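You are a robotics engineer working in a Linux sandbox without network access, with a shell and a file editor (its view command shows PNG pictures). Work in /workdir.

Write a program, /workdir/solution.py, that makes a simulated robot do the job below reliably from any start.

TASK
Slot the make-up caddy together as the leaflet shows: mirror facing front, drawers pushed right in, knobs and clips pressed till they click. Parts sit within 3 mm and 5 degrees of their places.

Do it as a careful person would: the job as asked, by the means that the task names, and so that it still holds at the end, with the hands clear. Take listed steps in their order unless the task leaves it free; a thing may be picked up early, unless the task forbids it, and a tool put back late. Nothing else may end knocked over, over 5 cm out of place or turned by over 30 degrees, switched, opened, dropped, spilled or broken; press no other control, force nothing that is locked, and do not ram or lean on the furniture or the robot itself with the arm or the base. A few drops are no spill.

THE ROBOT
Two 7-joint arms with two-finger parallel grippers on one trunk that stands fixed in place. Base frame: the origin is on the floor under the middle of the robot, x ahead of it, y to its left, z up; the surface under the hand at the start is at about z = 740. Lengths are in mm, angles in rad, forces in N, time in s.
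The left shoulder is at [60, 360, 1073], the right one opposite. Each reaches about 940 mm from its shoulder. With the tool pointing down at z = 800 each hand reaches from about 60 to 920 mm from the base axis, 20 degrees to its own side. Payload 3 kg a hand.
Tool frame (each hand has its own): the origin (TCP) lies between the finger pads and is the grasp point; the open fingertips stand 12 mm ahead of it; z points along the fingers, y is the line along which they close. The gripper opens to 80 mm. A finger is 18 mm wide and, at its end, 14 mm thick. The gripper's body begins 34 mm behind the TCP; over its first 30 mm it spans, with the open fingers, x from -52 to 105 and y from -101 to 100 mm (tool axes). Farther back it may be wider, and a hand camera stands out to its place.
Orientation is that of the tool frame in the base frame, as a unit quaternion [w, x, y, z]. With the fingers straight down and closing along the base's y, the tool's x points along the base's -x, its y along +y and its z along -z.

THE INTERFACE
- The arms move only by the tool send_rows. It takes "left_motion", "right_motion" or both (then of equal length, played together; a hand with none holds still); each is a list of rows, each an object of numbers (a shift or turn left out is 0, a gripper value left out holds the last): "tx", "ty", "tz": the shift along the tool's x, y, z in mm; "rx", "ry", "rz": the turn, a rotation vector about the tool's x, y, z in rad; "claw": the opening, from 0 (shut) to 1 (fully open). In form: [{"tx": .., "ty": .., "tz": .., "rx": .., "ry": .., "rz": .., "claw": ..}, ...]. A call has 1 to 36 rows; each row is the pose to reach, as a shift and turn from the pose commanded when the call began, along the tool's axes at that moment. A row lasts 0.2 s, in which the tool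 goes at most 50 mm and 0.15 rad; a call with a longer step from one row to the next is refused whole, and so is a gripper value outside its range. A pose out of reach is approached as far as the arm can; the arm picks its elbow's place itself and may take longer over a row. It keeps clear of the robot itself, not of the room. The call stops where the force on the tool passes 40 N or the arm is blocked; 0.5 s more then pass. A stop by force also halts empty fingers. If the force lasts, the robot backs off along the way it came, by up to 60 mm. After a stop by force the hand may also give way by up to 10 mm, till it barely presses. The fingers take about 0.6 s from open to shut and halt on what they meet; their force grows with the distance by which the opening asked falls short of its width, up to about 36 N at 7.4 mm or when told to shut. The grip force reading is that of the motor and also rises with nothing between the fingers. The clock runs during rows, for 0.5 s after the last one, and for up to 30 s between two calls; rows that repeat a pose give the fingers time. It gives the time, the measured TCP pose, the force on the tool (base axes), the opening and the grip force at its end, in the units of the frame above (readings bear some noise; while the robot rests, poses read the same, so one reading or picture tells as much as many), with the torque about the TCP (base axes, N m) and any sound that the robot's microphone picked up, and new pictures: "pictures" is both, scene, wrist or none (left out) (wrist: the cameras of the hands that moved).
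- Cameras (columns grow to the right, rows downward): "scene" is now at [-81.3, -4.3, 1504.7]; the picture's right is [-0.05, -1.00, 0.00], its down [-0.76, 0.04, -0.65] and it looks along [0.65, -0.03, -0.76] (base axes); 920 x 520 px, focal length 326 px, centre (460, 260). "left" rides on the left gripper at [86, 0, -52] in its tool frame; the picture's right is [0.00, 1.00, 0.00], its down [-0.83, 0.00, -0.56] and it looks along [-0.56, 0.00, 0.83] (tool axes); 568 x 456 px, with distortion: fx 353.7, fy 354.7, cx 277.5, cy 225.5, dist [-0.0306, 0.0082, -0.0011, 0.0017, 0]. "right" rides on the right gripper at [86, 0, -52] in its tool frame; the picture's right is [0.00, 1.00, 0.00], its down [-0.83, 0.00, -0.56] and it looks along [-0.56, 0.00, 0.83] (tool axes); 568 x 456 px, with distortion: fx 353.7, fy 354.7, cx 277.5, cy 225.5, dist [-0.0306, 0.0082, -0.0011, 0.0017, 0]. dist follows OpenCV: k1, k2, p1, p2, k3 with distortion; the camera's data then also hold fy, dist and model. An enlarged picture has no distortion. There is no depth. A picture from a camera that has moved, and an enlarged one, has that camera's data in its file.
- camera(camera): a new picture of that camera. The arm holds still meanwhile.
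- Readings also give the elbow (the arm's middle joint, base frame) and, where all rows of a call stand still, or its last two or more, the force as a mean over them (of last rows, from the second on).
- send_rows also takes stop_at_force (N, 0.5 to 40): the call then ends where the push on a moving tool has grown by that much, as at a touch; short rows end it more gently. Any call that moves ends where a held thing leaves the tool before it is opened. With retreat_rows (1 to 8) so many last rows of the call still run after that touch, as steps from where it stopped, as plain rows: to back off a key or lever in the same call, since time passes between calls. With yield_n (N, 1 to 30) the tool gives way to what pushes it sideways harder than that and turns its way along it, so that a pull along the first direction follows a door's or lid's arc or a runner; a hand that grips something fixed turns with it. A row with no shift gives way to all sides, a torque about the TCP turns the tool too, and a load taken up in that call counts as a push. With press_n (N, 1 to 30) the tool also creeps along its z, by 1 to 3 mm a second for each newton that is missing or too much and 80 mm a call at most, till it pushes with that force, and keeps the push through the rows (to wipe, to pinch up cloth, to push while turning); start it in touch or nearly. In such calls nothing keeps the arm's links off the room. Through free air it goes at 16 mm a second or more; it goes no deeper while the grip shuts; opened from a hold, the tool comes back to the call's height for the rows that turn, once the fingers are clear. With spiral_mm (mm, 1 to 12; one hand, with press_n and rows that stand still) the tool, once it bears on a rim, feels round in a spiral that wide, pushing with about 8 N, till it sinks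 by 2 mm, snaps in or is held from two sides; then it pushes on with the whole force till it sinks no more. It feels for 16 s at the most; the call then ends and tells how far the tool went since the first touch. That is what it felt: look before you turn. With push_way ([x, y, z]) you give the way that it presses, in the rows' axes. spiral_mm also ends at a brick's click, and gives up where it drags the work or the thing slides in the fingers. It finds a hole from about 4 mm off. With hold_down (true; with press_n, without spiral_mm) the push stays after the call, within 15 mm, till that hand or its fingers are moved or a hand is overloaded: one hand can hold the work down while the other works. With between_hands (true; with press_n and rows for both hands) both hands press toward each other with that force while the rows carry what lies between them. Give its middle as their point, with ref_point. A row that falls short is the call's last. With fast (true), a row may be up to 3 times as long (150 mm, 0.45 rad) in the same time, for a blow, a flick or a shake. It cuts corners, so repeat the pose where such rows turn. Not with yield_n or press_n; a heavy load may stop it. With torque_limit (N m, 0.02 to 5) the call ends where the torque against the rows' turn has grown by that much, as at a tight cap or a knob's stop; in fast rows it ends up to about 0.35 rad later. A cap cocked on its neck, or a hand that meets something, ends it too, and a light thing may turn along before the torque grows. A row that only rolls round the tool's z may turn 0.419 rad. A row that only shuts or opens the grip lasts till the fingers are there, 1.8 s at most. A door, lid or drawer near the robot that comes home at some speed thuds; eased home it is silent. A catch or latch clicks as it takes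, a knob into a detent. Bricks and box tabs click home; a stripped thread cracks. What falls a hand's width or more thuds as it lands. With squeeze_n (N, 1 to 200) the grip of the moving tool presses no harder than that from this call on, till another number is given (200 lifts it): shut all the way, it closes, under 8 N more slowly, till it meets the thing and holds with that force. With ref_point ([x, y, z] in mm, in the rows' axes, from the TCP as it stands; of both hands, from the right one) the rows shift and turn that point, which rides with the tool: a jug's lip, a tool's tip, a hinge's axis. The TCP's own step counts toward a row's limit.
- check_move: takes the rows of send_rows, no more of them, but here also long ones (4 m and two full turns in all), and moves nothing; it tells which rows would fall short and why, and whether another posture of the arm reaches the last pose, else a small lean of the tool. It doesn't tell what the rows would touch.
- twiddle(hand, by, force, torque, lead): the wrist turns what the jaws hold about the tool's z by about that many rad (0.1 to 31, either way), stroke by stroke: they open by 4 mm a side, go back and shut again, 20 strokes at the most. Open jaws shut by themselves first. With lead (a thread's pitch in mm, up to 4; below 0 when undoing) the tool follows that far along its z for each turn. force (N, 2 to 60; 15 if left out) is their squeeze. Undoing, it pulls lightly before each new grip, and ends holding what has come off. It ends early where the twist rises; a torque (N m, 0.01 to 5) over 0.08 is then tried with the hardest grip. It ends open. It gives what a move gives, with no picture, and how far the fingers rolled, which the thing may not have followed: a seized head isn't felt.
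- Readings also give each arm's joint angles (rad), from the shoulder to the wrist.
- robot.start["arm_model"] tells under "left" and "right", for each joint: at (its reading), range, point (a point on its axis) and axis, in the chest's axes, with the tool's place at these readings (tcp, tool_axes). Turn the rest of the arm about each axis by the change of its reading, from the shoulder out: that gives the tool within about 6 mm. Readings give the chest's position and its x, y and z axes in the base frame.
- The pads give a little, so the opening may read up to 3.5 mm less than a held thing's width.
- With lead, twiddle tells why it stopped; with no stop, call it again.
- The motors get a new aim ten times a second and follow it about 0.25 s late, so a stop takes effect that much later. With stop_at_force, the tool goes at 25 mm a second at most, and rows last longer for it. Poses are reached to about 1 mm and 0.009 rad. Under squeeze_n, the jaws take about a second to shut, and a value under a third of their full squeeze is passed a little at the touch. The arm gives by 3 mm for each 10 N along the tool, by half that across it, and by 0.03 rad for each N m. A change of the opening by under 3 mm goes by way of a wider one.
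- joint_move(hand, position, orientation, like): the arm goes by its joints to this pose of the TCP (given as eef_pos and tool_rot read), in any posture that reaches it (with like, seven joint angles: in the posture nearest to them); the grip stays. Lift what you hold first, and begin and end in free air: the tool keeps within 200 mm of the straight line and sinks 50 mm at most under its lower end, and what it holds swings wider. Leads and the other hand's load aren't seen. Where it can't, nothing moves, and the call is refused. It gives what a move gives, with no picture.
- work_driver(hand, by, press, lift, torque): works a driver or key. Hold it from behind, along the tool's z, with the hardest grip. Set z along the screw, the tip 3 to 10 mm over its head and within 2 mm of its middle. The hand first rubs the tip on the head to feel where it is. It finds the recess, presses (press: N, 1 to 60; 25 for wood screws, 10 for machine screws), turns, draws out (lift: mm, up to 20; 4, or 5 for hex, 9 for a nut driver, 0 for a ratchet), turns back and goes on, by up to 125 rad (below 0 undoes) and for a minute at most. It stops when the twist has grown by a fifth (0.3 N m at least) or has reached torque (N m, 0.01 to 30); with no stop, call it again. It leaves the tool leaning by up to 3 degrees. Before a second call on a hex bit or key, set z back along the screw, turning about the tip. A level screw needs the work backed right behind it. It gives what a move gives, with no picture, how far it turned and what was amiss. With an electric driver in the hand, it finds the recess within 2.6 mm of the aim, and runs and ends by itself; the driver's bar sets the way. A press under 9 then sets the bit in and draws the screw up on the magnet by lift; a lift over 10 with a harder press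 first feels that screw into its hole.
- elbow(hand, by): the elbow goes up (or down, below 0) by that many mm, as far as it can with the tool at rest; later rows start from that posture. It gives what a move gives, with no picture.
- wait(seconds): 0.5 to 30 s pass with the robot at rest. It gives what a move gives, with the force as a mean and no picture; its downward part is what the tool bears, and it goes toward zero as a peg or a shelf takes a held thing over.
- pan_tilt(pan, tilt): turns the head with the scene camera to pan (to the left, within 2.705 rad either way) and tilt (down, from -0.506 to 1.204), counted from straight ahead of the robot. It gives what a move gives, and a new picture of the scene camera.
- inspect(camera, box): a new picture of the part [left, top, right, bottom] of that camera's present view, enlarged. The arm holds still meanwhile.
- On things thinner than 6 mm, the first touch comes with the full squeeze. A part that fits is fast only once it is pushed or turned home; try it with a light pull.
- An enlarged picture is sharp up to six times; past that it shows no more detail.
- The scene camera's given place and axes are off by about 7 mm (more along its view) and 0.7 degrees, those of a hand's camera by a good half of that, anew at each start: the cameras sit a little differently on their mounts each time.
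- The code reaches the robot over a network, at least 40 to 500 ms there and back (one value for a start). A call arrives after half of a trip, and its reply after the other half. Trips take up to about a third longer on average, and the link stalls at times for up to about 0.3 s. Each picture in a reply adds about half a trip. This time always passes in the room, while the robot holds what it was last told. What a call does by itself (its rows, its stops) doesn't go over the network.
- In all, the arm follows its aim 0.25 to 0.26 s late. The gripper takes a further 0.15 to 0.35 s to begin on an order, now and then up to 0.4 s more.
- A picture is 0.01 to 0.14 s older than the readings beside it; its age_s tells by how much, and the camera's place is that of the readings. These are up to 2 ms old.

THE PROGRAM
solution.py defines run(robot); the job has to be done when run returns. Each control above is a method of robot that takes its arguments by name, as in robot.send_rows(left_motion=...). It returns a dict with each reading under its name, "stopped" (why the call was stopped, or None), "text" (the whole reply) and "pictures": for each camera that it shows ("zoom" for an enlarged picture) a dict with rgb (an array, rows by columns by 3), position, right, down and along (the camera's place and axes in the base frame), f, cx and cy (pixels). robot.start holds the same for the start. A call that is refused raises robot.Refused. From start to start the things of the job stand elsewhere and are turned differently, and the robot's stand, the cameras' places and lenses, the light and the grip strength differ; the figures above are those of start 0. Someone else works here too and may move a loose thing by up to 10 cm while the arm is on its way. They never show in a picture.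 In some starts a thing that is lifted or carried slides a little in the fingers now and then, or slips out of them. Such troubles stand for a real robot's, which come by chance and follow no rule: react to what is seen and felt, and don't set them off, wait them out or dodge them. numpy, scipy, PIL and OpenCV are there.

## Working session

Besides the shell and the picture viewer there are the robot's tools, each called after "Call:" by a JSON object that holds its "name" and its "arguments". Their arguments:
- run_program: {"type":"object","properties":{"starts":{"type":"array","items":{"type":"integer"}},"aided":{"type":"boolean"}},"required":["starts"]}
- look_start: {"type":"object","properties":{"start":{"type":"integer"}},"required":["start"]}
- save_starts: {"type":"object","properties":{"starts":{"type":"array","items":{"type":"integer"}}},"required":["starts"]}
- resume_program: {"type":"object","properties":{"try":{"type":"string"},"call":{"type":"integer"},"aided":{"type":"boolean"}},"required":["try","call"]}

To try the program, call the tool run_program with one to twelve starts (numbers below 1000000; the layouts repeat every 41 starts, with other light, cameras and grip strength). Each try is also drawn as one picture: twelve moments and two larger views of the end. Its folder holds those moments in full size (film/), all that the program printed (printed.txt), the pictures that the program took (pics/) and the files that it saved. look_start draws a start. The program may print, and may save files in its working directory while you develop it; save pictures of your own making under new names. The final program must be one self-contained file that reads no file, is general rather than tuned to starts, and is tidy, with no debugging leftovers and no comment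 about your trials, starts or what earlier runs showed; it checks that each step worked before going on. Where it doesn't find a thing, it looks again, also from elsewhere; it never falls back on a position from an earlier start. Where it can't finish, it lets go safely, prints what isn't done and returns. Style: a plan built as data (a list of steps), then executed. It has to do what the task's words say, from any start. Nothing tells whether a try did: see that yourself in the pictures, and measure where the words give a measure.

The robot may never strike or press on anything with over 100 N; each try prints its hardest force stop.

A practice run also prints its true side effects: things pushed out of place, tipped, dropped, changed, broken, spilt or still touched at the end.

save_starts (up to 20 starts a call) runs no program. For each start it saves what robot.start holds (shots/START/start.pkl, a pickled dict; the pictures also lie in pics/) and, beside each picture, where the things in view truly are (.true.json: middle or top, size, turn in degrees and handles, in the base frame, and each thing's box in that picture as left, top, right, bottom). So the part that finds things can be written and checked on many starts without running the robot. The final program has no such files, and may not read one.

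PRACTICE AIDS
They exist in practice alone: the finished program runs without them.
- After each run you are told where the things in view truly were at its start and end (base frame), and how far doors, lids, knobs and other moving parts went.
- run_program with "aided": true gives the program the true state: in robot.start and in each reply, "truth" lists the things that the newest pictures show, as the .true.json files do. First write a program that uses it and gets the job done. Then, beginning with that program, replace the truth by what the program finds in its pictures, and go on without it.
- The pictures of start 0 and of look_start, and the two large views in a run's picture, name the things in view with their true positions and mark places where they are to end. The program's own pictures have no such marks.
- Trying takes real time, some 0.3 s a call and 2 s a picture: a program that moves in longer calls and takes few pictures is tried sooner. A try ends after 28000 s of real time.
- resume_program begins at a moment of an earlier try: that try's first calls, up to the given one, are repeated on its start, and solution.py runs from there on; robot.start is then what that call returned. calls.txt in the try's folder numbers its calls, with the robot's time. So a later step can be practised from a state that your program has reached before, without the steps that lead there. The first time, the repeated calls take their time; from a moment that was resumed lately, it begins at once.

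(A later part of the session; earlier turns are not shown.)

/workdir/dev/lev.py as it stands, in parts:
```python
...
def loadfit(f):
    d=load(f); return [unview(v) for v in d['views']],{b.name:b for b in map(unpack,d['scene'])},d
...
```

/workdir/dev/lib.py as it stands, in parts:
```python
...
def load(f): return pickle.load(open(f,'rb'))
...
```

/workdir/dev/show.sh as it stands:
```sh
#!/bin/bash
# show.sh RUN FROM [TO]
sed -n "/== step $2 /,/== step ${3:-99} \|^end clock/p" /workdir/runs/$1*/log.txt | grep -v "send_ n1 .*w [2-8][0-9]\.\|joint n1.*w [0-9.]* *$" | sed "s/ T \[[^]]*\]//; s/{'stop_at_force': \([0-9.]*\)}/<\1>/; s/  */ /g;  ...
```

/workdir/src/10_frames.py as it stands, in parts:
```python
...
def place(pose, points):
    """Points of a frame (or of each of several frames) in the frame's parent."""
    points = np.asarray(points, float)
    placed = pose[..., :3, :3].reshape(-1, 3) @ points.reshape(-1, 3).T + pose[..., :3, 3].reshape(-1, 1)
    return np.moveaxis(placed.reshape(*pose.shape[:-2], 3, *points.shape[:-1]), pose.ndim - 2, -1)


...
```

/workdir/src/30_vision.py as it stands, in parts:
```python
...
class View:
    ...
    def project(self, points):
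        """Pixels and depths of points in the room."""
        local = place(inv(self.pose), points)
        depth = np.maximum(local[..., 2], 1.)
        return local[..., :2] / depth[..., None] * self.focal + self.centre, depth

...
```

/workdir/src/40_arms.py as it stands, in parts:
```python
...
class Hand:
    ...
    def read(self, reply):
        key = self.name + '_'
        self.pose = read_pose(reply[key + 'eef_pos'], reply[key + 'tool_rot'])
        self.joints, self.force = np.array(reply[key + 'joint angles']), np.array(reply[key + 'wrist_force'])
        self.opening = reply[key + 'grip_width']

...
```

```bash
cd /workdir && cat > dev/basepos.py <<'E'
import sys,pickle,glob,numpy as np
np.set_printoptions(precision=0,suppress=True,linewidth=200)
for r in sorted(glob.glob('/workdir/runs/'+sys.argv[1]+'*')):
    out=[];last=None
    for f in sorted(glob.glob(r+'/state*.pkl')):
        st=pickle.load(open(f,'rb'))
        b=[l for n,s,l,p in st['things'] if n=='base'][0]
        v=np.r_[b[:2,3],np.degrees(np.arctan2(b[1,0],b[0,0]))]
        if last is None or abs(v-last).max()>4: out.append(f"{st['k']}:{v}"); last=v
    print(r.split('/')[-1],' '.join(out))
E
python dev/basepos.py 024
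```

```text
024_start10 1:[489. -35.  38.] 4:[485. -65.   0.] 17:[486. -59.   0.] 19:[487. -51.   0.]
024_start11 1:[553. -43. -87.] 4:[485. -64.  -1.] 17:[485. -58.  -1.] 19:[487. -54.  -1.]
024_start12 1:[478. -44. -38.] 4:[485. -65.  -1.] 17:[483. -60.  -1.] 19:[485. -54.  -1.]
024_start13 1:[ 480.  -75. -173.] 4:[485. -64.  -0.] 9:[487. -69.   0.] 17:[490. -64.   0.] 19:[492. -59.   0.]
024_start3 1:[437. -99.  -3.] 4:[484. -95.  -0.] 16:[485. -91.  -0.] 18:[485. -84.  -1.] 20:[485. -80.  -1.]
024_start4 1:[ 503. -160.    8.] 4:[486. -96.   0.] 16:[486. -91.   1.] 17:[486. -86.   1.] 19:[487. -80.   1.]
024_start5 1:[ 504. -124.  -47.] 4:[485. -65.  -0.] 17:[485. -59.  -0.] 19:[486. -49.  -1.]
024_start7 1:[ 487.  -50. -173.] 4:[485. -64.  -0.] 17:[486. -58.  -1.] 18:[486. -53.  -1.]
024_start8 1:[ 487.  -68. -123.] 4:[485. -67.  -1.] 16:[486. -61.   0.] 18:[487. -54.  -0.] 19:[488. -49.  -0.]
024_start9 1:[563. -96. -88.] 4:[485. -65.  -1.] 16:[486. -61.  -0.]
```

```bash
cd /workdir && W=170 dev/show.sh 024_start7 22 23 | head -90
```

```text
== step 22 cup calls 783 clock 1798 real 2329
 > make_room cup
 grasp 0.2s -1.8 left cup [ -7. 0. 100.5] z [ 0.57 0. -0.82] x [ 0.82 -0. 0.57] turn 0 lean 0
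 < make_room 0s left
 grasp 0.3s -1.8 left cup [ -7. 0. 100.5] z [ 0.57 0. -0.82] x [ 0.82 -0. 0.57] turn 0 lean 0
#785 1806.1 l n4 [-27.2 0. 38.7] -> [600. 348.4 897.2] F [-0.3 -0.2 -0.5] w 79.9 
 f187 0.1s | cup [-0.69 0.31 -0.45 0. -0.01 -0.23] sup 0.87 n 128
#788 1810.5 l n6 [ 0.1 0.6 48.6] -> [577. 330.3 858.3] F [-0.3 -0.2 0.5] w 49.5 
#789 1812.9 l n7 [-0. 0. 22.] <6> -> [567. 323. 840.1] F [ 0.6 0.9 -0.9] w 49.5 
#791 1817.6 l n9 [ 16.1 -0. -22.9] <12> -> [567.5 322.8 867.8] F [ 0. -0.7 -0.5] w 37.9 
#792 1821.3 l n12 [ 121.6 -0.6 -173.7] -> [ 566.7 322.5 1080.2] F [1.4 0.1 0.2] w 37.9 
#794 1827.1 l n4 [-27.1 0. 38.9] -> [ 394.5 -24. 1031.9] F [-0.6 -0.6 -1. ] w 37.9 
 f188 0.2s track base [ 0.14 -0.37 -0.17 0.04 0.04 0.08] sup 0.80
 f189 0.6s track cup [ 1.35 -0.22 -2.03 0.81 -0.18 0.07] sup 0.76
 sight: mates off [0. 0. 0.] in hand [ 1.3 -0.28 -1.87 1.05 -0.06 0.06]
#798 1836.7 l n20 [-48.5 1. 72.9] <6> -> [396.4 -24.9 945.8] F [ 0.5 0.1 -0.7] w 37.9 
 f190 0.3s track base [-0.13 -0.03 0.03 0.04 0.08 0.05] sup 0.79
 f191 0.5s track cup [-0.22 -0.07 0.47 -0.13 -0.03 0.21] sup 0.72
 sight: mates off [0. 0. 0.] in hand [ 0.93 -0.44 -1.16 0.84 0.08 0.33]
#801 1840.5 l n2 [ 0.5 0.4 -0.9] -> [396.5 -24.9 946.6] F [ 0.2 -0.2 -0.1] w 37.9 
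#802 1842.2 l n36 [-37.7 -1.1 57.7] <5> -> [396.5 -25.1 942.8] F [-0.3 0.4 -1.1] w 37.9 STOP stopped in row 4 (left hand): force 
#803 1850.4 l n36 [-39.6 -0.9 57. ] <5> -> [396.7 -25.4 874.4] F [-1.3 0. 0.1] w 37.9 
#804 1853.8 l n13 [-13.6 -0.3 19.5] <5> -> [396.5 -24.9 851.9] F [0. 0.5 0.2] w 37.9 STOP stopped in row 13 (left hand): force 
#806 1858.0 l n6 [ 0. 0. -25.] -> [382.1 -24.5 872.5] F [0.3 0.1 0. ] w 50.4 
#807 1859.7 l n4 [ 0. 0. -45.] -> [355.8 -22.9 909.5] F [ 0.4 -0.3 -0.1] w 50.4 
 f192 0.3s track base [ 0.11 -0.01 -0.31 0.01 0.21 0.04] sup 0.79
 f193 0.3s track cup [-0.18 -1.83 -0.91 0.1 -0.29 -0.18] sup 0.85
 PLACED cup [-2.75 -1.43 -0.15 0.1 -0.16 -0.14] [3.27 0.24]
 > shift_home left cup
 grasp 0.1s -inf left cup None
TROUBLE there is no room to grip the cup
 > regroup
#812 1868.0 l n8 [ -0.6 0.1 -30.5] <8> -> [338.9 -22.5 934. ] F [ 0.2 0.1 -0.8] w 80.0 
#813 1870.3 r n7 [ -0.1 -0. -29.6] <8> -> [ 451.9 -287.6 975.1] F [-0.4 -0.2 -0.1] w 80.1 
 f194 1.1s track base [-0.05 0.55 0.07 -0.05 -0.03 -0.03] sup 0.75
 < regroup
== step 22 cup calls 817 clock 1881 real 2435
#822 1895.1 r n4 [ 7.7 0.2 57. ] -> [ 422.7 -124.4 978.2] F [-0.3 0.1 -0.6] w 80.1 
 f195 0.3s track base [-0.04 -0.47 -0.19 -0.16 0.08 -0.04] sup 0.79
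 f196 0.0s track cup [ 0.14 -0.19 -0.4 0.26 0.28 -0.13] sup 0.79
 PLACED cup [-2.85 -1.39 -0.55 0.36 0.11 -0.27] [3.29 0.47]
 > shift_home left cup
 grasp 0.1s -inf left cup None
TROUBLE there is no room to grip the cup
 > regroup
#825 1899.3 l n7 [ -0.4 -0.7 -29.7] <8> -> [ 390.7 40.3 1003.8] F [ 0. 0.8 -0.7] w 80.0 
#826 1901.8 r n8 [ -0.4 0. -30.7] <8> -> [ 423.8 -128.7 1008.4] F [ 0.7 -0.1 0.3] w 80.1 
#828 1907.8 r n12 [ -28.1 -0.5 -205.1] -> [ 423.4 -128.9 1215.6] F [-0.4 0.6 0.3] w 80.1 
#830 1912.4 r n5 [ 0. 0. 75.] -> [ 340.6 -389.9 1140.4] F [-0.5 -0.3 0.4] w 80.1 
#832 1917.1 r n5 [-0.4 0.2 76.4] -> [399.2 -83.1 958. ] F [ 0.1 -0.4 0.1] w 80.1 
 f197 0.1s track base [-0.08 -0.14 0.26 0.05 -0.03 0.03] sup 0.81
 < regroup
== step 22 cup calls 833 clock 1917 real 2463
#834 1920.3 r n5 [ 1.1 0.9 -76.4] -> [ 399.5 -83.4 1034.4] F [ 0.5 -0.2 -0.1] w 80.1 
#839 1932.1 r n4 [ 7.7 0.2 57.3] -> [ 422.5 -125.2 977.1] F [ 0.7 0.5 -0.2] w 80.1 
 f198 0.3s track base [ 0.16 0.22 -0.16 -0.15 0.08 -0.04] sup 0.79
 f199 0.1s track cup [ 0.09 0.14 -0.18 0.1 0.2 -0.07] sup 0.80
 PLACED cup [-2.94 -1.16 -0.73 0.46 0.31 -0.34] [3.18 0.66]
 > shift_home left cup
 grasp 0.1s -inf left cup None
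TROUBLE there is no room to grip the cup
 > regroup
#842 1936.6 l n8 [ -0. 0.3 -30.2] <8> -> [ 390.9 39.4 1003.8] F [-0.5 0.2 -0.5] w 80.0 
#843 1938.9 r n7 [ -0.1 0.3 -29.9] <8> -> [ 423. -129.2 1007.2] F [0.1 0. 0.2] w 80.1 
#845 1944.9 r n12 [ -28.7 -0.4 -206.2] -> [ 423.1 -129.6 1215.3] F [-0.9 0.2 0. ] w 80.1 
#847 1949.7 r n5 [ 0. 0. 75.] -> [ 339.1 -390.3 1139.9] F [-0.2 0.2 0. ] w 80.1 
#849 1954.5 r n5 [-0.4 0.2 76.4] -> [401. -84.2 958.4] F [ 0. -0.7 -0.7] w 80.1 
 f200 0.1s track base [-0.23 -0.4 0.2 0.01 -0.04 0.05] sup 0.81
 < regroup
== step 22 cup calls 850 clock 1954 real 2495
#851 1957.6 r n5 [ -0.1 -0.9 -76.4] -> [ 400.4 -84.3 1035.1] F [ 0.2 -0.1 0.2] w 80.1 
#856 1968.7 r n4 [ 7.7 0.2 57.5] -> [ 423.2 -125.5 977. ] F [ 0.8 -0.1 0. ] w 80.1 
 f201 0.3s track base [ 0.25 0.32 -0.17 -0.15 0.06 -0.06] sup 0.80
 f202 0.1s track cup [-0.25 0.2 -0.14 0.07 0.25 -0.09] sup 0.82
 PLACED cup [-3.41 -0.89 -0.87 0.54 0.56 -0.43] [3.34 0.89]
 > shift_home left cup
 grasp 0.1s -inf left cup None
TROUBLE there is no room to grip the cup
 > regroup
#859 1973.2 l n8 [ -0.1 0.1 -30. ] <8> -> [ 390.8 39.7 1003.2] F [ 0. -0.7 0.2] w 80.0 
#860 1975.7 r n8 [ 0.1 -0.6 -30.2] <8> -> [ 424. -130. 1006.5] F [0.3 0. 0.2] w 80.1 
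#862 1981.7 r n12 [ -27.5 0.7 -206.2] -> [ 423.6 -129.8 1214.7] F [-0.4 0.2 -0.4] w 80.1 
#864 1986.3 r n5 [ 0. 0. 75.] -> [ 339.8 -390.2 1139.2] F [ 0.6 -0.5 0.5] w 80.1 
#866 1991.2 r n5 [-0.4 0.2 76.4] -> [400.1 -84.2 958.4] F [-0.4 -0.6 0.4] w 80.1 
 f203 0.1s track base [-0.65 -0.43 0.23 0.04 -0. 0.06] sup 0.82
 < regroup
== step 22 cup calls 867 clock 1991 real 2526
#868 1994.3 r n5 [ 0.7 -0.5 -76.4] -> [ 399.9 -84.5 1034.6] F [ 0.8 0.4 -0.9] w 80.1 
#873 2006.1 r n4 [ 7.8 0.2 57.6] -> [ 422.3 -125.9 976. ] F [ 0. -0.4 -0.2] w 80.1 
 f204 0.3s track base [ 0.68 0.58 -0.15 -0.13 0.07 -0.06] sup 0.79
```

View /workdir/runs/024_start7/film.png

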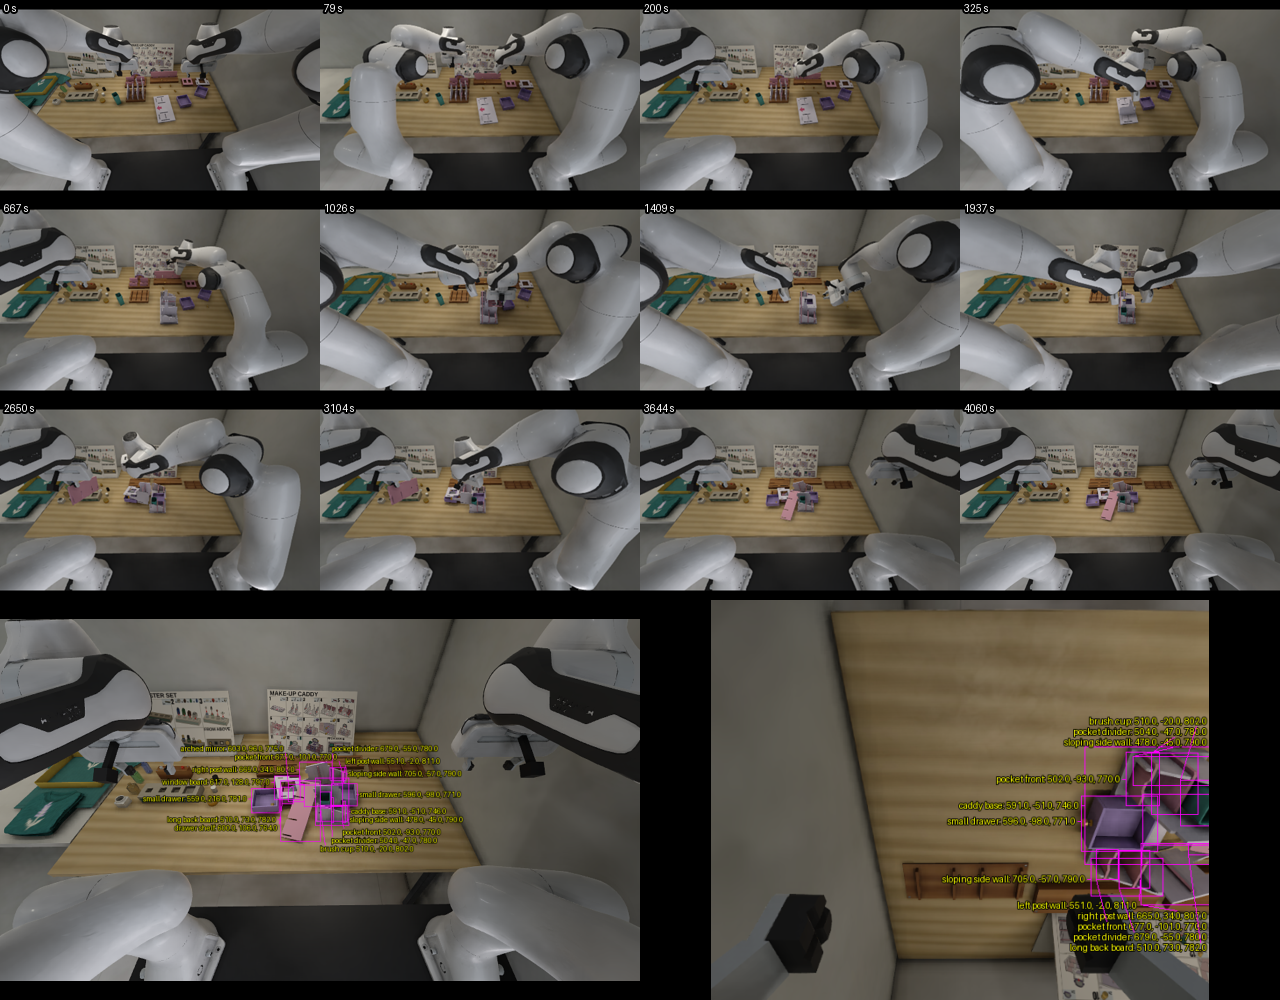

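```bash
cd /workdir && for s in 3 4; do W=150 dev/show.sh 024_start$s 22 23 | grep -v "^ *grasp\|make_room" | head -42; done
```

```text
== step 22 cup calls 1121 clock 2643 real 3594
 f247 0.1s | cup [-0.4 0.82 -0.42 -0. -0. 0.44] sup 0.85 n 128
#1125 2652.3 l n6 [-0.4 1. 48.2] -> [560. 291.2 857.5] F [-0.5 -0.7 0.5] w 49.7 
#1126 2654.5 l n7 [-0. 0. 22.] <6> -> [550.2 282.7 840.1] F [-0.2 0.3 0.6] w 49.7 
#1128 2659.0 l n9 [ 16.1 -0. -22.9] <12> -> [549.7 282.6 868.8] F [-0.6 -0.3 0.1] w 37.5 
#1130 2664.8 l n12 [ 122. 0.1 -172.8] -> [ 549.1 283.5 1079.8] F [ 0.9 0.1 -0.2] w 37.5 
#1132 2670.6 l n4 [-27. -0.1 38.5] -> [ 393.1 -53.5 1032.7] F [-0.7 -0.3 -1.1] w 37.5 
 f248 0.2s track base [-0.36 -0.32 -0.2 0.01 0.08 0.15] sup 0.82
 f249 0.4s track cup [-0.16 0.2 0.21 0.13 0.15 -0.11] sup 0.71
 sight: mates off [0. 0. 0.] in hand [-0.37 0.27 0.29 0.15 0.21 -0.09]
#1136 2681.5 l n20 [-47.1 0.8 70.3] <6> -> [396.2 -56.5 948.2] F [-0.6 -0.1 -0.2] w 37.5 
 f250 0.2s track base [ 0.29 -0.41 0.06 0.02 0.11 -0.11] sup 0.81
 f251 0.0s track cup [ 0.1 -0.06 0.21 0.68 -0.61 0.89] sup 0.82
 sight: mates off [-0. 0. 0.] in hand [ 0.43 0.3 0.09 0.91 -0.41 0.99]
#1139 2684.4 l n2 [-0.3 0.2 0.2] -> [395. -56.1 947.7] F [ 0.9 -0.1 0.1] w 37.5 
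#1140 2689.1 l n36 [-38.2 -1.6 57.4] <5> -> [396.1 -56.1 916.1] F [-0.1 0. 0.8] w 37.5 STOP stopped in row 19 (left hand): force 
#1141 2690.5 l n34 [-37.3 -1.3 52.7] <5> -> [395.7 -55.8 916.1] F [0. 0.1 0.2] w 37.5 STOP stopped in row 3 (left hand): force 
#1142 2693.3 l n9 [ 17.9 0.5 -26.4] -> [394.5 -55.2 947.4] F [ 0.7 0.1 -0.8] w 37.5 
 f252 0.3s track base [-0.16 -0.17 -0.07 0.03 0.16 0.06] sup 0.80
 f253 0.0s track cup [-0.53 0. 0.29 0.16 -0.22 0.19] sup 0.81
 sight: mates off [-0. -0. 0.] in hand [ 1.03 0.42 -0.02 1.18 -0.77 1.31]
#1145 2696.5 l n2 [-0.7 0. 0.1] -> [394.5 -56.3 946.9] F [ 0.4 -0.7 -0.7] w 37.5 
#1146 2697.7 l n2 [ 0.2 -0.3 -0.2] -> [394.7 -54.9 946.9] F [ 0.2 -0.4 -0.6] w 37.5 
#1147 2698.9 l n2 [ 0.2 0.4 -0.3] -> [394.4 -56.2 947.9] F [-0.5 0.8 -0.9] w 37.5 
#1148 2700.8 l n36 [-38.5 -2.1 57.2] <5> -> [394.6 -56. 942.7] F [-1. -1.3 0.1] w 37.5 STOP stopped in row 5 (left hand): force 
#1149 2704.9 l n36 [-41. -2.1 56.4] <5> -> [394.2 -56.9 916. ] F [-0.8 0. 0.4] w 37.5 STOP stopped in row 16 (left hand): force 
#1150 2706.2 l n34 [-38.3 -2.2 52.5] <5> -> [394.2 -56.4 915.9] F [-1. -0.2 0.6] w 37.5 STOP stopped in row 3 (left hand): force 
#1151 2708.9 l n9 [ 18.9 0.4 -25.4] -> [395.2 -54.6 946.2] F [0.2 0.9 0. ] w 37.5 
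 f254 0.2s track base [ 0.32 0.07 -0.08 -0.02 0.11 0.02] sup 0.79
 f255 0.4s track cup [-0.01 0.04 0.22 -0.04 0.06 0.18] sup 0.76
 sight: mates off [0. 0. 0.] in hand [ 1.02 0.59 0.13 1.21 -0.76 1.58]
#1154 2712.6 l n2 [ 0.1 -0.6 -0. ] -> [395.2 -54.7 946.1] F [-0.7 0.5 -1.2] w 37.5 
#1155 2713.7 l n2 [ 0.2 0.3 -0.7] -> [395.5 -55. 947. ] F [-0.3 0.4 -0.4] w 37.5 
#1156 2714.9 l n2 [-0.2 0.1 -0.5] -> [394.3 -55.1 947.9] F [ 1.2 0.1 -1. ] w 37.5 
#1157 2719.5 l n36 [-38.5 -2.3 57.2] <5> -> [395.2 -55.5 915.8] F [-0.7 0.1 1.1] w 37.5 STOP stopped in row 19 (left hand): force 
#1158 2721.0 l n34 [-37.6 -2.1 52.6] <5> -> [395. -55.4 915.8] F [0. 0.1 1. ] w 37.5 STOP stopped in row 3 (left hand): force 
#1159 2723.6 l n9 [ 18.1 0.8 -26. ] -> [395.8 -54.8 947.1] F [-0.2 0.7 -0.4] w 37.5 
#1160 2728.4 l n20 [ 48. 2.8 -70.1] <6> -> [ 394. -55. 1032.] F [-0.7 -0.5 -0.6] w 37.5 
TROUBLE the cup does not go in
 > regroup
#1161 2730.6 l n7 [ 0.6 -0.1 -28.9] <8> -> [ 377.3 -53.2 1055.7] F [-0.1 0.3 -0.8] w 37.5 
#1162 2733.1 r n8 [ 0.4 -0.4 -30.1] <8> -> [ 436.2 -228.5 1000.7] F [ 0.4 -0.2 -0.2] w 79.7 
== step 22 cup calls 786 clock 1524 real 2028
 f190 0.2s | cup [ 2.14 -1.53 0.23 0. 0. 0.6 ] sup 0.80 n 128
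#791 1534.1 l n5 [-1.7 1.6 46.6] -> [468.6 217.2 857.3] F [ 0. 0. -0.3] w 49.8 
#792 1536.1 l n7 [ 0. -0. 22.] <6> -> [463.7 229.5 838.1] F [0.5 0. 0.1] w 49.8 
#794 1540.3 l n9 [ 16.1 0.2 -22.9] <12> -> [464.4 229. 867.3] F [-0.1 -0.2 -0.7] w 37.6 
#795 1543.6 l n12 [ 122.7 1.5 -174.4] -> [ 464.1 228.8 1081.1] F [ 0.3 0.4 -0.2] w 37.6 
#797 1547.3 l n4 [-27.9 -0.1 39.7] -> [ 394.9 -59.2 1030.7] F [ 1. 0.1 -0.7] w 37.6 
 f191 0.3s track base [ 0.37 1.47 -0.35 -0.02 -0.05 0.03] sup 0.82
 f192 0.5s track cup [ 1.13 -0.06 -0.8 0.56 -1.33 0.4 ] sup 0.70
 sight: mates off [0. 0. 0.] in hand [ 1.05 -0.07 -1.52 0.66 -1.5 0.48]
#801 1558.3 l n20 [-48.6 -1.1 72.2] <6> -> [396.7 -58. 944.9] F [-0.1 -0.4 0.1] w 37.6 
 f193 0.4s track base [ 0.01 -0.29 0.06 0.01 -0.09 -0.02] sup 0.84
 f194 0.1s track cup [-0.66 0.01 0.13 0.88 1.37 0.65] sup 0.78
 sight: mates off [0. 0. 0.] in hand [-0.51 -0.07 -1.55 1.52 0.1 1.17]
#804 1561.2 l n3 [ 1.6 0.5 -0.3] -> [397.4 -58.8 946. ] F [ 0. 1.1 -0.4] w 37.6 
#805 1562.4 l n2 [-0.2 -0.1 0.1] -> [397.4 -58.8 946.1] F [ 1.4 0.3 -0.7] w 37.6 
#806 1563.4 l n2 [-0.2 -0.1 0.1] -> [397.5 -58.7 946. ] F [ 0.9 0.3 -0.4] w 37.6 
#807 1564.5 l n2 [-0.2 -0. 0.1] -> [397.4 -58.7 945.9] F [ 0.2 0.7 -0.4] w 37.6 
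#808 1566.2 l n36 [-37.7 -2.3 57.7] <5> -> [397. -59.5 941.4] F [ 0. -0.2 1.7] w 37.6 STOP stopped in row 5 (left hand): force 
#809 1567.6 l n36 [-39.3 -2.7 56.3] <5> -> [397.3 -59. 941.1] F [-1.2 0.9 2.3] w 37.6 STOP stopped in row 3 (left hand): force 
#810 1568.9 l n3 [ 2.6 -0.1 -3.7] -> [396.9 -58. 944.9] F [ 0.7 0.9 -0.8] w 37.6 
 f195 0.4s track base [-0.09 0.35 0.21 0.07 0.01 0.03] sup 0.82
 f196 0.0s track cup [-0.14 -0.05 0.11 0.24 -0.03 0.29] sup 0.80
 sight: mates off [-0. -0. -0.] in hand [-0.34 -0.15 -1.78 1.92 0.18 1.55]
#813 1571.7 l n2 [0.2 0.1 0. ] -> [398. -57.8 944.5] F [ 0. -0.2 -1. ] w 37.6 
#814 1572.8 l n2 [ 0.1 0.5 -0.7] -> [398. -58.7 944.9] F [-0.8 -0.3 -0.8] w 37.6 
#815 1573.9 l n2 [ 0. 0.1 -0.5] -> [397. -58.9 945.7] F [ 0.4 0.4 -0.4] w 37.6 
#816 1578.4 l n36 [-37.6 -3. 57.8] <5> -> [398. -58.9 913.3] F [0.3 0.4 1.5] w 37.6 STOP stopped in row 19 (left hand): force 
#817 1579.6 l n34 [-36.6 -2.6 52.5] <5> -> [398.1 -58.9 913.3] F [ 0.7 -0.3 0.6] w 37.6 STOP stopped in row 3 (left hand): force 
#818 1582.3 l n10 [ 18. 1.2 -27. ] -> [397.3 -58.6 946.9] F [ 0.2 0.7 -1.1] w 37.6 
 f197 0.3s track base [ 0.4 -0.18 0.14 0.07 -0.01 0.02] sup 0.82
 f198 0.1s track cup [-0.26 0.13 0.28 -0.01 0.01 -0.02] sup 0.82
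 sight: mates off [0. 0. 0.] in hand [-0.28 -0.04 -1.85 1.98 0.25 1.62]
#821 1585.4 l n2 [0.1 0.2 0.3] -> [397.3 -58.5 946.8] F [-0.2 0.8 -0.3] w 37.6 
#822 1586.5 l n2 [-0.2 0.2 0.6] -> [397.1 -58.5 945.6] F [ 0.4 0.8 -0.7] w 37.6 
#823 1587.6 l n2 [0.2 0.2 0.2] -> [398. -58.6 945.6] F [-0.4 -0.4 -1.2] w 37.6 
#824 1588.7 l n2 [-0.1 0.2 -0. ] -> [398. -58.6 945.5] F [0.8 0.3 0.6] w 37.6 
#825 1590.5 l n36 [-37.5 -3.1 57.8] <5> -> [397.6 -58.9 941.4] F [-0.2 0.1 1.2] w 37.6 STOP stopped in row 5 (left hand): force 
#826 1591.8 l n36 [-39.4 -3.4 56.3] <5> -> [397.2 -59. 941.3] F [-1.4 -0.3 2.1] w 37.6 STOP stopped in row 3 (left hand): force 
#827 1593.1 l n3 [ 2.9 0.2 -3.2] -> [398.7 -58.6 944.2] F [ 1. 0.4 -0.1] w 37.6 
#828 1597.8 l n20 [ 46.8 3.8 -70.9] <6> -> [ 396.8 -59.9 1030.2] F [-0.1 0.3 -1.2] w 37.6 
TROUBLE the cup does not go in
```

```bash
cd /workdir && python -c "
import cv2,numpy as np
a=cv2.imread('runs/024_start4/f196.jpg'); b=cv2.imread('runs/024_start3/f253.jpg')
cv2.imwrite('/tmp/a.jpg',np.vstack([a,b]))"
```

```text
(no output)
```

View /tmp/a.jpg

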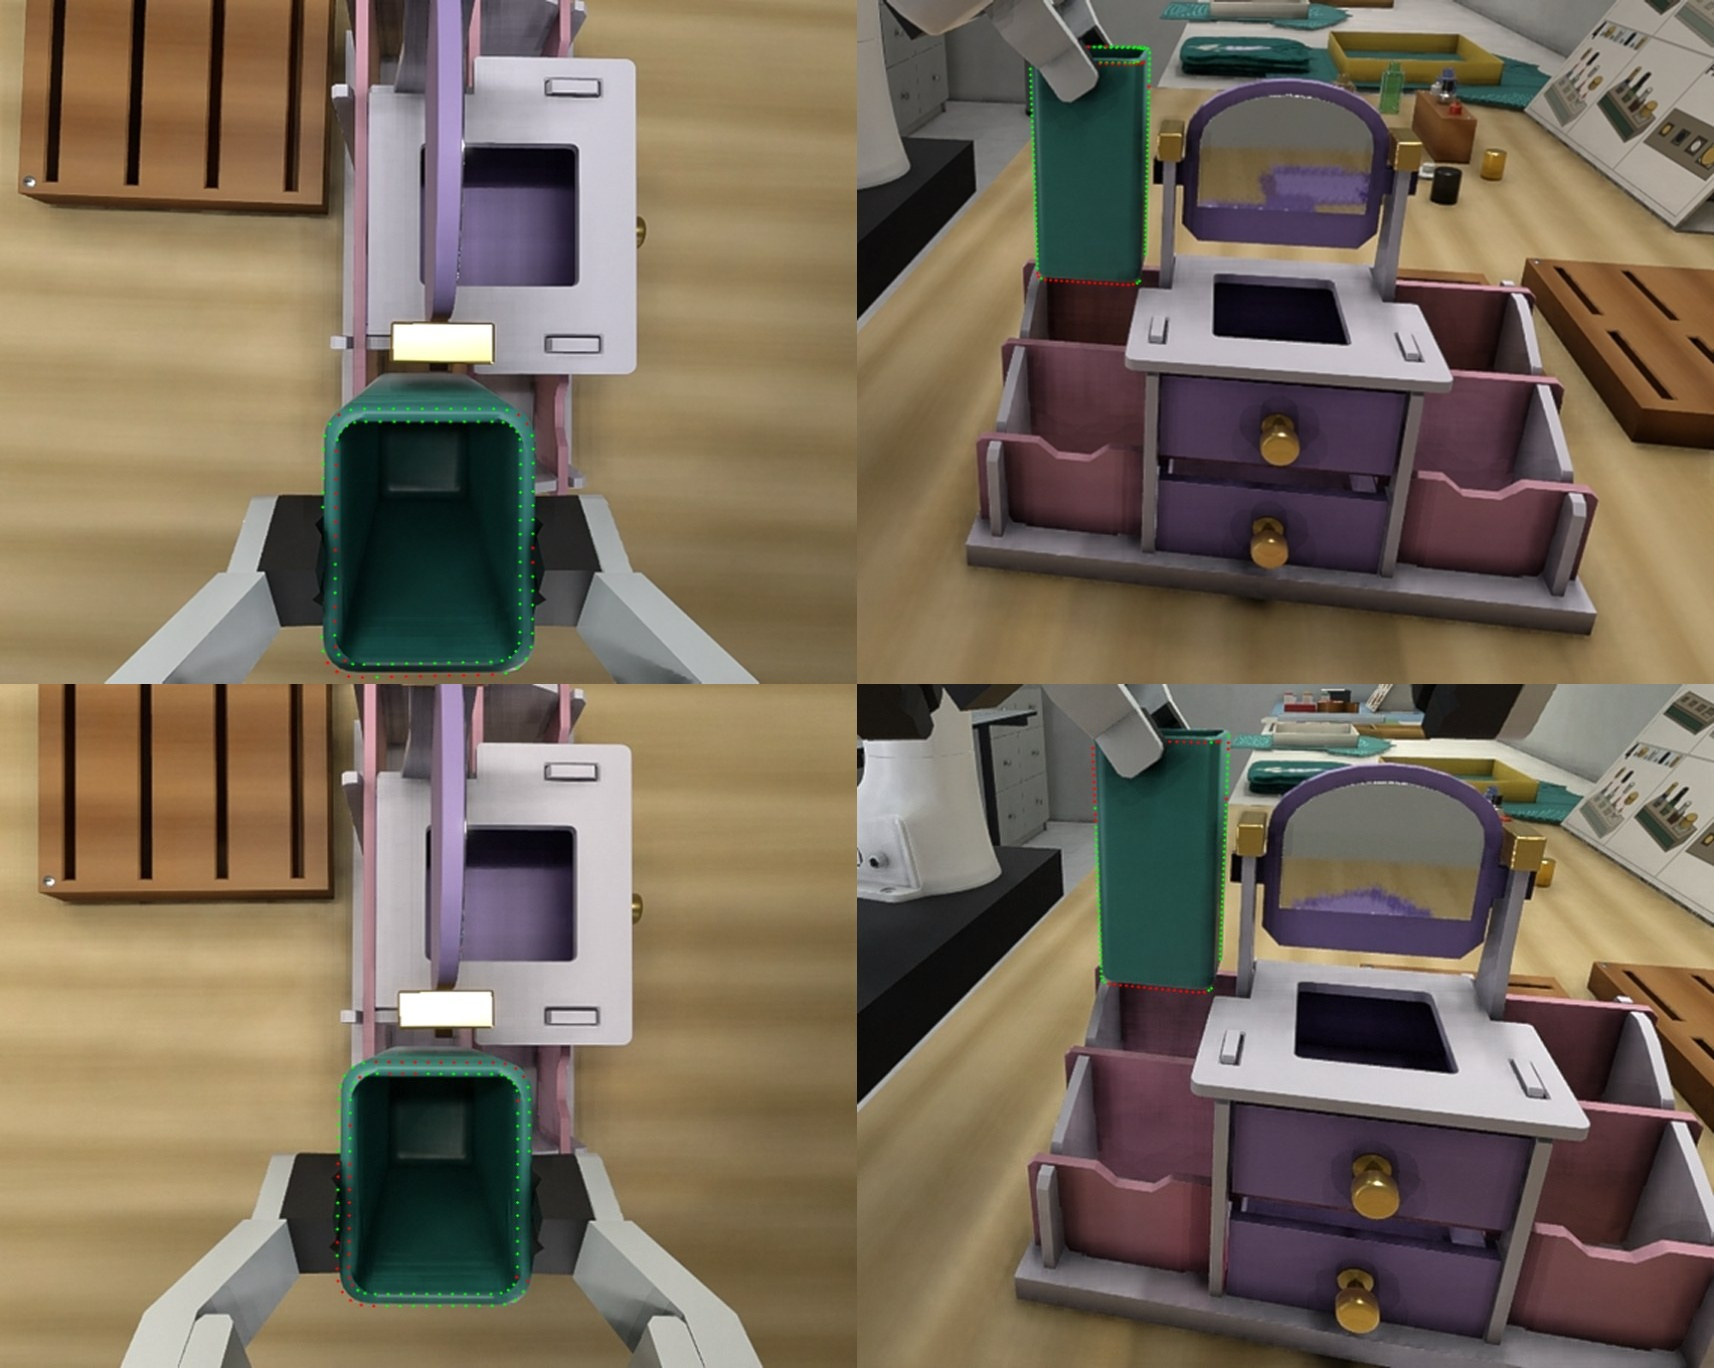

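```bash
cd /workdir && python - <<'E'
import json,glob
t=json.load(open(glob.glob('shots/0/pics/*scene*.true.json')[0]))
t=t['things'] if isinstance(t,dict) else t
for x in t:
    if 'cup' in x['name']: print(x)
E
sed -n 1,60p dev/lev.py
```

```text
{'name': 'brush cup', 'centre': [702.0, 384.0, 790.0], 'size': [48.0, 38.0, 100.0], 'yaw': 4.0, 'tilt': 0, 'foot_top_z': [740.0, 840.0], 'box': [319, 206, 342, 239]}
exec(open('/workdir/dev/lib.py').read())
def unpack(t):
    n,s,p=t
    if s is None: return Body(n,Shape(None,[dict(SURROUNDINGS)[n]],step=0),p) if n in dict(SURROUNDINGS) else None
    return Body(n, eval(s) if isinstance(s,str) else Shape(None,[Balls(*s)],step=0), p)
def unview(d):
    return View(dict(rgb=cv2.imdecode(d['png'],1),f=d['f'],cx=d['c'][0],cy=d['c'][1]),d['pose'],[b for b in map(unpack,d['screens']) if b],d['cast'])
def loadfit(f):
    d=load(f); return [unview(v) for v in d['views']],{b.name:b for b in map(unpack,d['scene'])},d
if __name__=='__main__':
  import collections
  res=collections.defaultdict(list)
  for f in sorted(glob.glob('runs/017_start*/f0[4-9]?.pkl')):
    d=load(f)
    if 'guesses' not in d or len(d['views'])<2 or len(d['guesses'])<2: continue
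    views,sc,d=loadfit(f); base=sc['base']
    grp=[sc[b[0]] for b in d['guesses'][1][0]]
    for v in views:
        g=Guess([base],(.7,.7,.7,.05,.05,.2)); P0=base.pose
        refine([g],[v],list(sc.values())); B=base.pose; M=B@inv(P0); base.pose=P0
        if g.seen<120: continue
        for b in grp:
            if 'post' not in b.name: continue
            L=inv(P0)@b.pose; L2=L.copy(); L2[2,3]=0
            w=Body('w',b.shape,B@L2)
            pts,dirs=v.edges_of([w],[x for x in sc.values() if x is not b]+[w])
            if not len(pts): continue
            px,dep,n=v.across(pts,dirs); off,cl=v.nearest_edge(px,n,4)
            gz=((v.project(pts+[0,0,1])[0]-px)*n).sum(1)
            loc=place(inv(w.pose),pts)
            ok=(abs(dirs[:,2])<.05)&(cl>.5)&(abs(gz)>.6*v.focal/dep)
            for z,o in zip(loc[ok,2],(off/gz)[ok]): res[round(z,1)].append(o)
  for z in sorted(res): print(z,len(res[z]),np.percentile(res[z],[25,50,75]))
```

```bash
cd /workdir && cat > /tmp/t.py <<'E'
exec(open('/workdir/dev/lev.py').read().split("if __name__")[0])
ims=[]
for f in ('runs/024_start4/f196.pkl','runs/024_start3/f253.pkl'):
    views,sc,d=loadfit(f)
    for v in views:
        cup=sc['cup']
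        for z in (100,0):
            px=v.project(place(cup.pose,[(x,y,z) for x in(-24,24) for y in (-19,19)]))[0]
            lo=np.clip(px.min(0)-14,0,v.size-1).astype(int); hi=np.clip(px.max(0)+14,0,v.size-1).astype(int)
            c=v.rgb[lo[1]:hi[1],lo[0]:hi[0],::-1]
            if c.size==0: continue
            k=420/max(c.shape[:2]); c=cv2.resize(np.uint8(np.clip(c*1.8,0,255)),None,fx=k,fy=k,interpolation=cv2.INTER_CUBIC)[::-1,::-1]
            o=np.zeros((420,420,3),np.uint8); o[:c.shape[0],:c.shape[1]]=c[:420,:420]; ims.append(o)
cv2.imwrite('/tmp/a.jpg',np.vstack([np.hstack(ims[:4]),np.hstack(ims[4:8])]))
E
python /tmp/t.py
```

```text
(no output)
```

View /tmp/a.jpg

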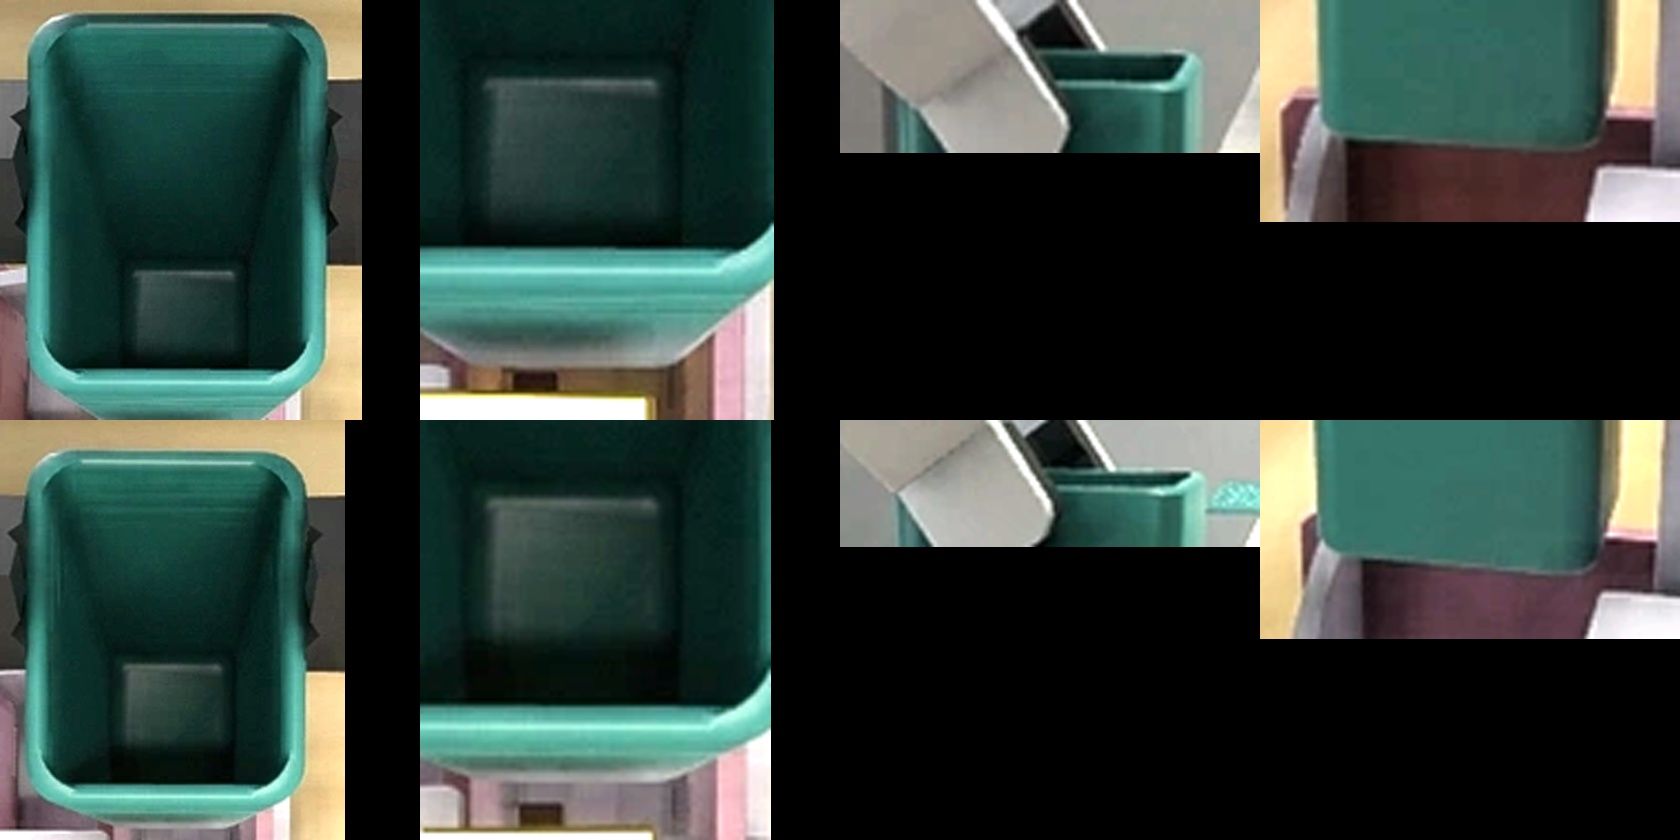

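```bash
cd /workdir && grep -n "TROUBLE\|GAVE\|== step" runs/024_start5/log.txt | awk -F: '{print $1": "$2}' | sed 's/ calls.*//' | uniq -f1 | awk '/TROUBLE|GAVE/{print prev; print; next}{prev=$0}' | uniq | head -70; W=160 dev/show.sh 024_start5 10 11 | head -70
```

```text
370: == step 10 left pocket front
387: TROUBLE the left pocket front slipped out of the fingers
405: == step 10 left pocket front
422: TROUBLE there is no room to grip the left pocket front
431: == step 10 left pocket front
448: TROUBLE there is no room to grip the left pocket front
457: == step 10 left pocket front
474: TROUBLE there is no room to grip the left pocket front
483: == step 10 left pocket front
500: TROUBLE there is no room to grip the left pocket front
509: == step 10 left pocket front
526: TROUBLE there is no room to grip the left pocket front
535: == step 10 left pocket front
552: TROUBLE there is no room to grip the left pocket front
561: == step 10 left pocket front
578: TROUBLE there is no room to grip the left pocket front
587: == step 10 left pocket front
604: TROUBLE there is no room to grip the left pocket front
613: == step 10 left pocket front
630: TROUBLE there is no room to grip the left pocket front
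613: == step 10 left pocket front
631: GAVE UP left pocket front
835: == step 15 lower drawer
852: TROUBLE the lower drawer slipped out of the fingers
1156: == step 21 left clip
1171: TROUBLE there is no room to grip the left clip
1180: == step 21 left clip
1195: TROUBLE there is no room to grip the left clip
1204: == step 21 left clip
1219: TROUBLE there is no room to grip the left clip
1228: == step 21 left clip
1243: TROUBLE there is no room to grip the left clip
1252: == step 21 left clip
1267: TROUBLE there is no room to grip the left clip
1276: == step 21 left clip
1291: TROUBLE there is no room to grip the left clip
1300: == step 21 left clip
1315: TROUBLE there is no room to grip the left clip
1324: == step 21 left clip
1339: TROUBLE there is no room to grip the left clip
1348: == step 21 left clip
1363: TROUBLE there is no room to grip the left clip
1372: == step 21 left clip
1387: TROUBLE there is no room to grip the left clip
1372: == step 21 left clip
1388: GAVE UP left clip
1390: == step 22 cup
1438: TROUBLE the cup does not go in
1506: == step 23 look it over
1653: TROUBLE the left pocket front is not held as it has to be
1677: == step 23 look it over
1823: TROUBLE the left pocket front is not held as it has to be
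1847: == step 23 look it over
1961: TROUBLE the right arm was stopped on its way
1990: == step 23 look it over
2138: TROUBLE the left pocket front is not held as it has to be
2164: == step 23 look it over
2313: TROUBLE the left pocket front is not held as it has to be
2337: == step 23 look it over
2484: TROUBLE the left pocket front is not held as it has to be
2507: == step 23 look it over
2647: TROUBLE the left pocket front is not held as it has to be
2672: == step 23 look it over
2819: TROUBLE the left pocket front is not held as it has to be
2843: == step 23 look it over
2991: TROUBLE the left pocket front is not held as it has to be
3014: == step 23 look it over
3065: TROUBLE the right arm was stopped on its way
3014: == step 23 look it over
3066: GAVE UP look it over
== step 10 left pocket front calls 292 clock 612 real 887
 > make_room left pocket front
 grasp 0.2s -3.1 left left pocket front [10.5 0. 48. ] z [ 0. 0. -1.] x [-1. 0. -0.] turn 0 lean 0
 < make_room 0s left
 grasp 0.3s -3.1 left left pocket front [10.5 0. 48. ] z [ 0. 0. -1.] x [-1. 0. -0.] turn 0 lean 0
#293 616.4 l n3 [ 0.1 1.3 -25.7] -> [ 582.2 -110.4 899.8] F [ 0.5 -0.1 0. ] w 79.6 
#295 620.2 l n3 [-0. 0. 28.3] -> [700.1 201.7 871.8] F [ 0.7 -0.6 0.5] w 79.6 
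 f087 0.4s | pocket rack [-0.08 -0.69 -0.09 0.06 -0.1 -0.12] sup 0.96 n 297
 f088 0.1s | left pocket front [ 0.12 0.08 -0.02 0.17 0.01 0.04] sup 0.90 n 70
#298 623.9 l n1 [0 0 0] 0.2125 -> [700. 201.8 871.9] F [-0.4 -0.6 0.8] w 16.5 
#299 625.8 l n6 [ 0.5 -0. 48.1] -> [701.1 201.1 823.9] F [ 0.1 -0.2 -0.6] w 16.5 
#300 628.0 l n7 [ 0. -0. 22.] <6> -> [701.1 200. 801.9] F [0.2 0.4 0.5] w 16.5 
#301 629.4 l n1 [0 0 0] 0.0 -> [701. 200. 802.] F [ 0.6 -0.5 -0.9] w 4.5 
#302 631.7 l n8 [ -0. 0. -28.] <12> -> [700.8 201. 830. ] F [ 0.5 0.4 -0.7] w 4.5 
#303 635.1 l n12 [ -0.4 0.2 -205.5] -> [ 700.8 200.9 1017.6] F [-0.9 1. 0.9] w 0.0 STOP stopped in row 12 (left hand): the held thing left the tool heard=thud
TROUBLE the left pocket front slipped out of the fingers
 > regroup
#304 637.3 l n7 [ 0. 0. -30.] <8> -> [ 700.7 201.8 1047.1] F [ 0.3 -0.4 0.4] w 0.0 
#305 639.6 r n8 [ -0.2 0.2 -30.2] <8> -> [ 618.8 -378.5 949.3] F [-0.1 0.2 -0.3] w 80.0 
 f089 0.3s track base [ 0.29 -0.22 -0.3 0.02 0.08 -0.03] sup 0.81
 f090 3.7s seek left pocket front views 1 r 200 q 0.37 [736.7 203.62 742.68 -83.09 -40.87 40.6 ]
 f091 4.0s seek left pocket front views 3 r 42 q 0.89 [714.73 196.66 763.93 -83.04 -40.63 40.82]
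 f092 0.2s | cup [-0.51 0.32 -0.46 0.02 -0.18 0.26] sup 0.81 n 224
 < regroup
== step 10 left pocket front calls 320 clock 670 real 933
 grasp 0.1s -inf left left pocket front None
 > make_room left pocket front
 grasp 0.2s -inf left left pocket front None
 grasp 0.1s -inf left left pocket front None
 grasp 0.1s -inf left left pocket front None
 grasp 0.1s -inf left left pocket front None
 grasp 0.1s -inf left left pocket front None
 grasp 0.1s -inf left left pocket front None
 grasp 0.1s -inf left left pocket front None
 grasp 0.2s -inf left left pocket front None
 < make_room 1s None
 > pick_up left pocket front
 grasp 0.4s -inf left left pocket front None
 grasp 0.1s -inf right left pocket front None
 grasp 0.0s -inf right left pocket front None
 grasp 0.3s -inf left left pocket front None
TROUBLE there is no room to grip the left pocket front
 > regroup
#321 674.7 l n7 [ 0.4 0.1 -29.7] <8> -> [711.7 286. 994.3] F [-0.1 -0.2 -0.3] w 80.0 
#322 677.1 r n8 [ -0.2 -0. -30.1] <8> -> [ 340.8 -390.2 1170. ] F [-0.1 0.4 -0.6] w 80.0 
 f093 0.2s track base [ 0.32 0.48 0.08 0.09 0.01 -0.2 ] sup 0.82
 < regroup
== step 10 left pocket front calls 326 clock 684 real 944
 grasp 0.1s -inf left left pocket front None
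 > make_room left pocket front
 grasp 0.1s -inf left left pocket front None
 grasp 0.1s -inf left left pocket front None
 grasp 0.1s -inf left left pocket front None
 grasp 0.1s -inf left left pocket front None
 grasp 0.1s -inf left left pocket front None
 grasp 0.1s -inf left left pocket front None
 grasp 0.1s -inf left left pocket front None
 grasp 0.1s -inf left left pocket front None
 < make_room 1s None
 > pick_up left pocket front
 grasp 0.1s -inf left left pocket front None
 grasp 0.0s -inf right left pocket front None
 grasp 0.0s -inf right left pocket front None
 grasp 0.1s -inf left left pocket front None
TROUBLE there is no room to grip the left pocket front
 > regroup
#327 687.1 l n8 [ -0.2 0.4 -30.3] <8> -> [ 340.6 391. 1170.5] F [ 0.3 -0.3 0.3] w 80.0 
#328 689.4 r n8 [ -0.2 0.3 -30.5] <8> -> [ 467.4 -157.8 992.7] F [ 0.2 0.6 -0.1] w 80.0 
 f094 0.1s track base [-0.6 -0.45 -0.04 0.02 0. 0.2 ] sup 0.81
 < regroup
```

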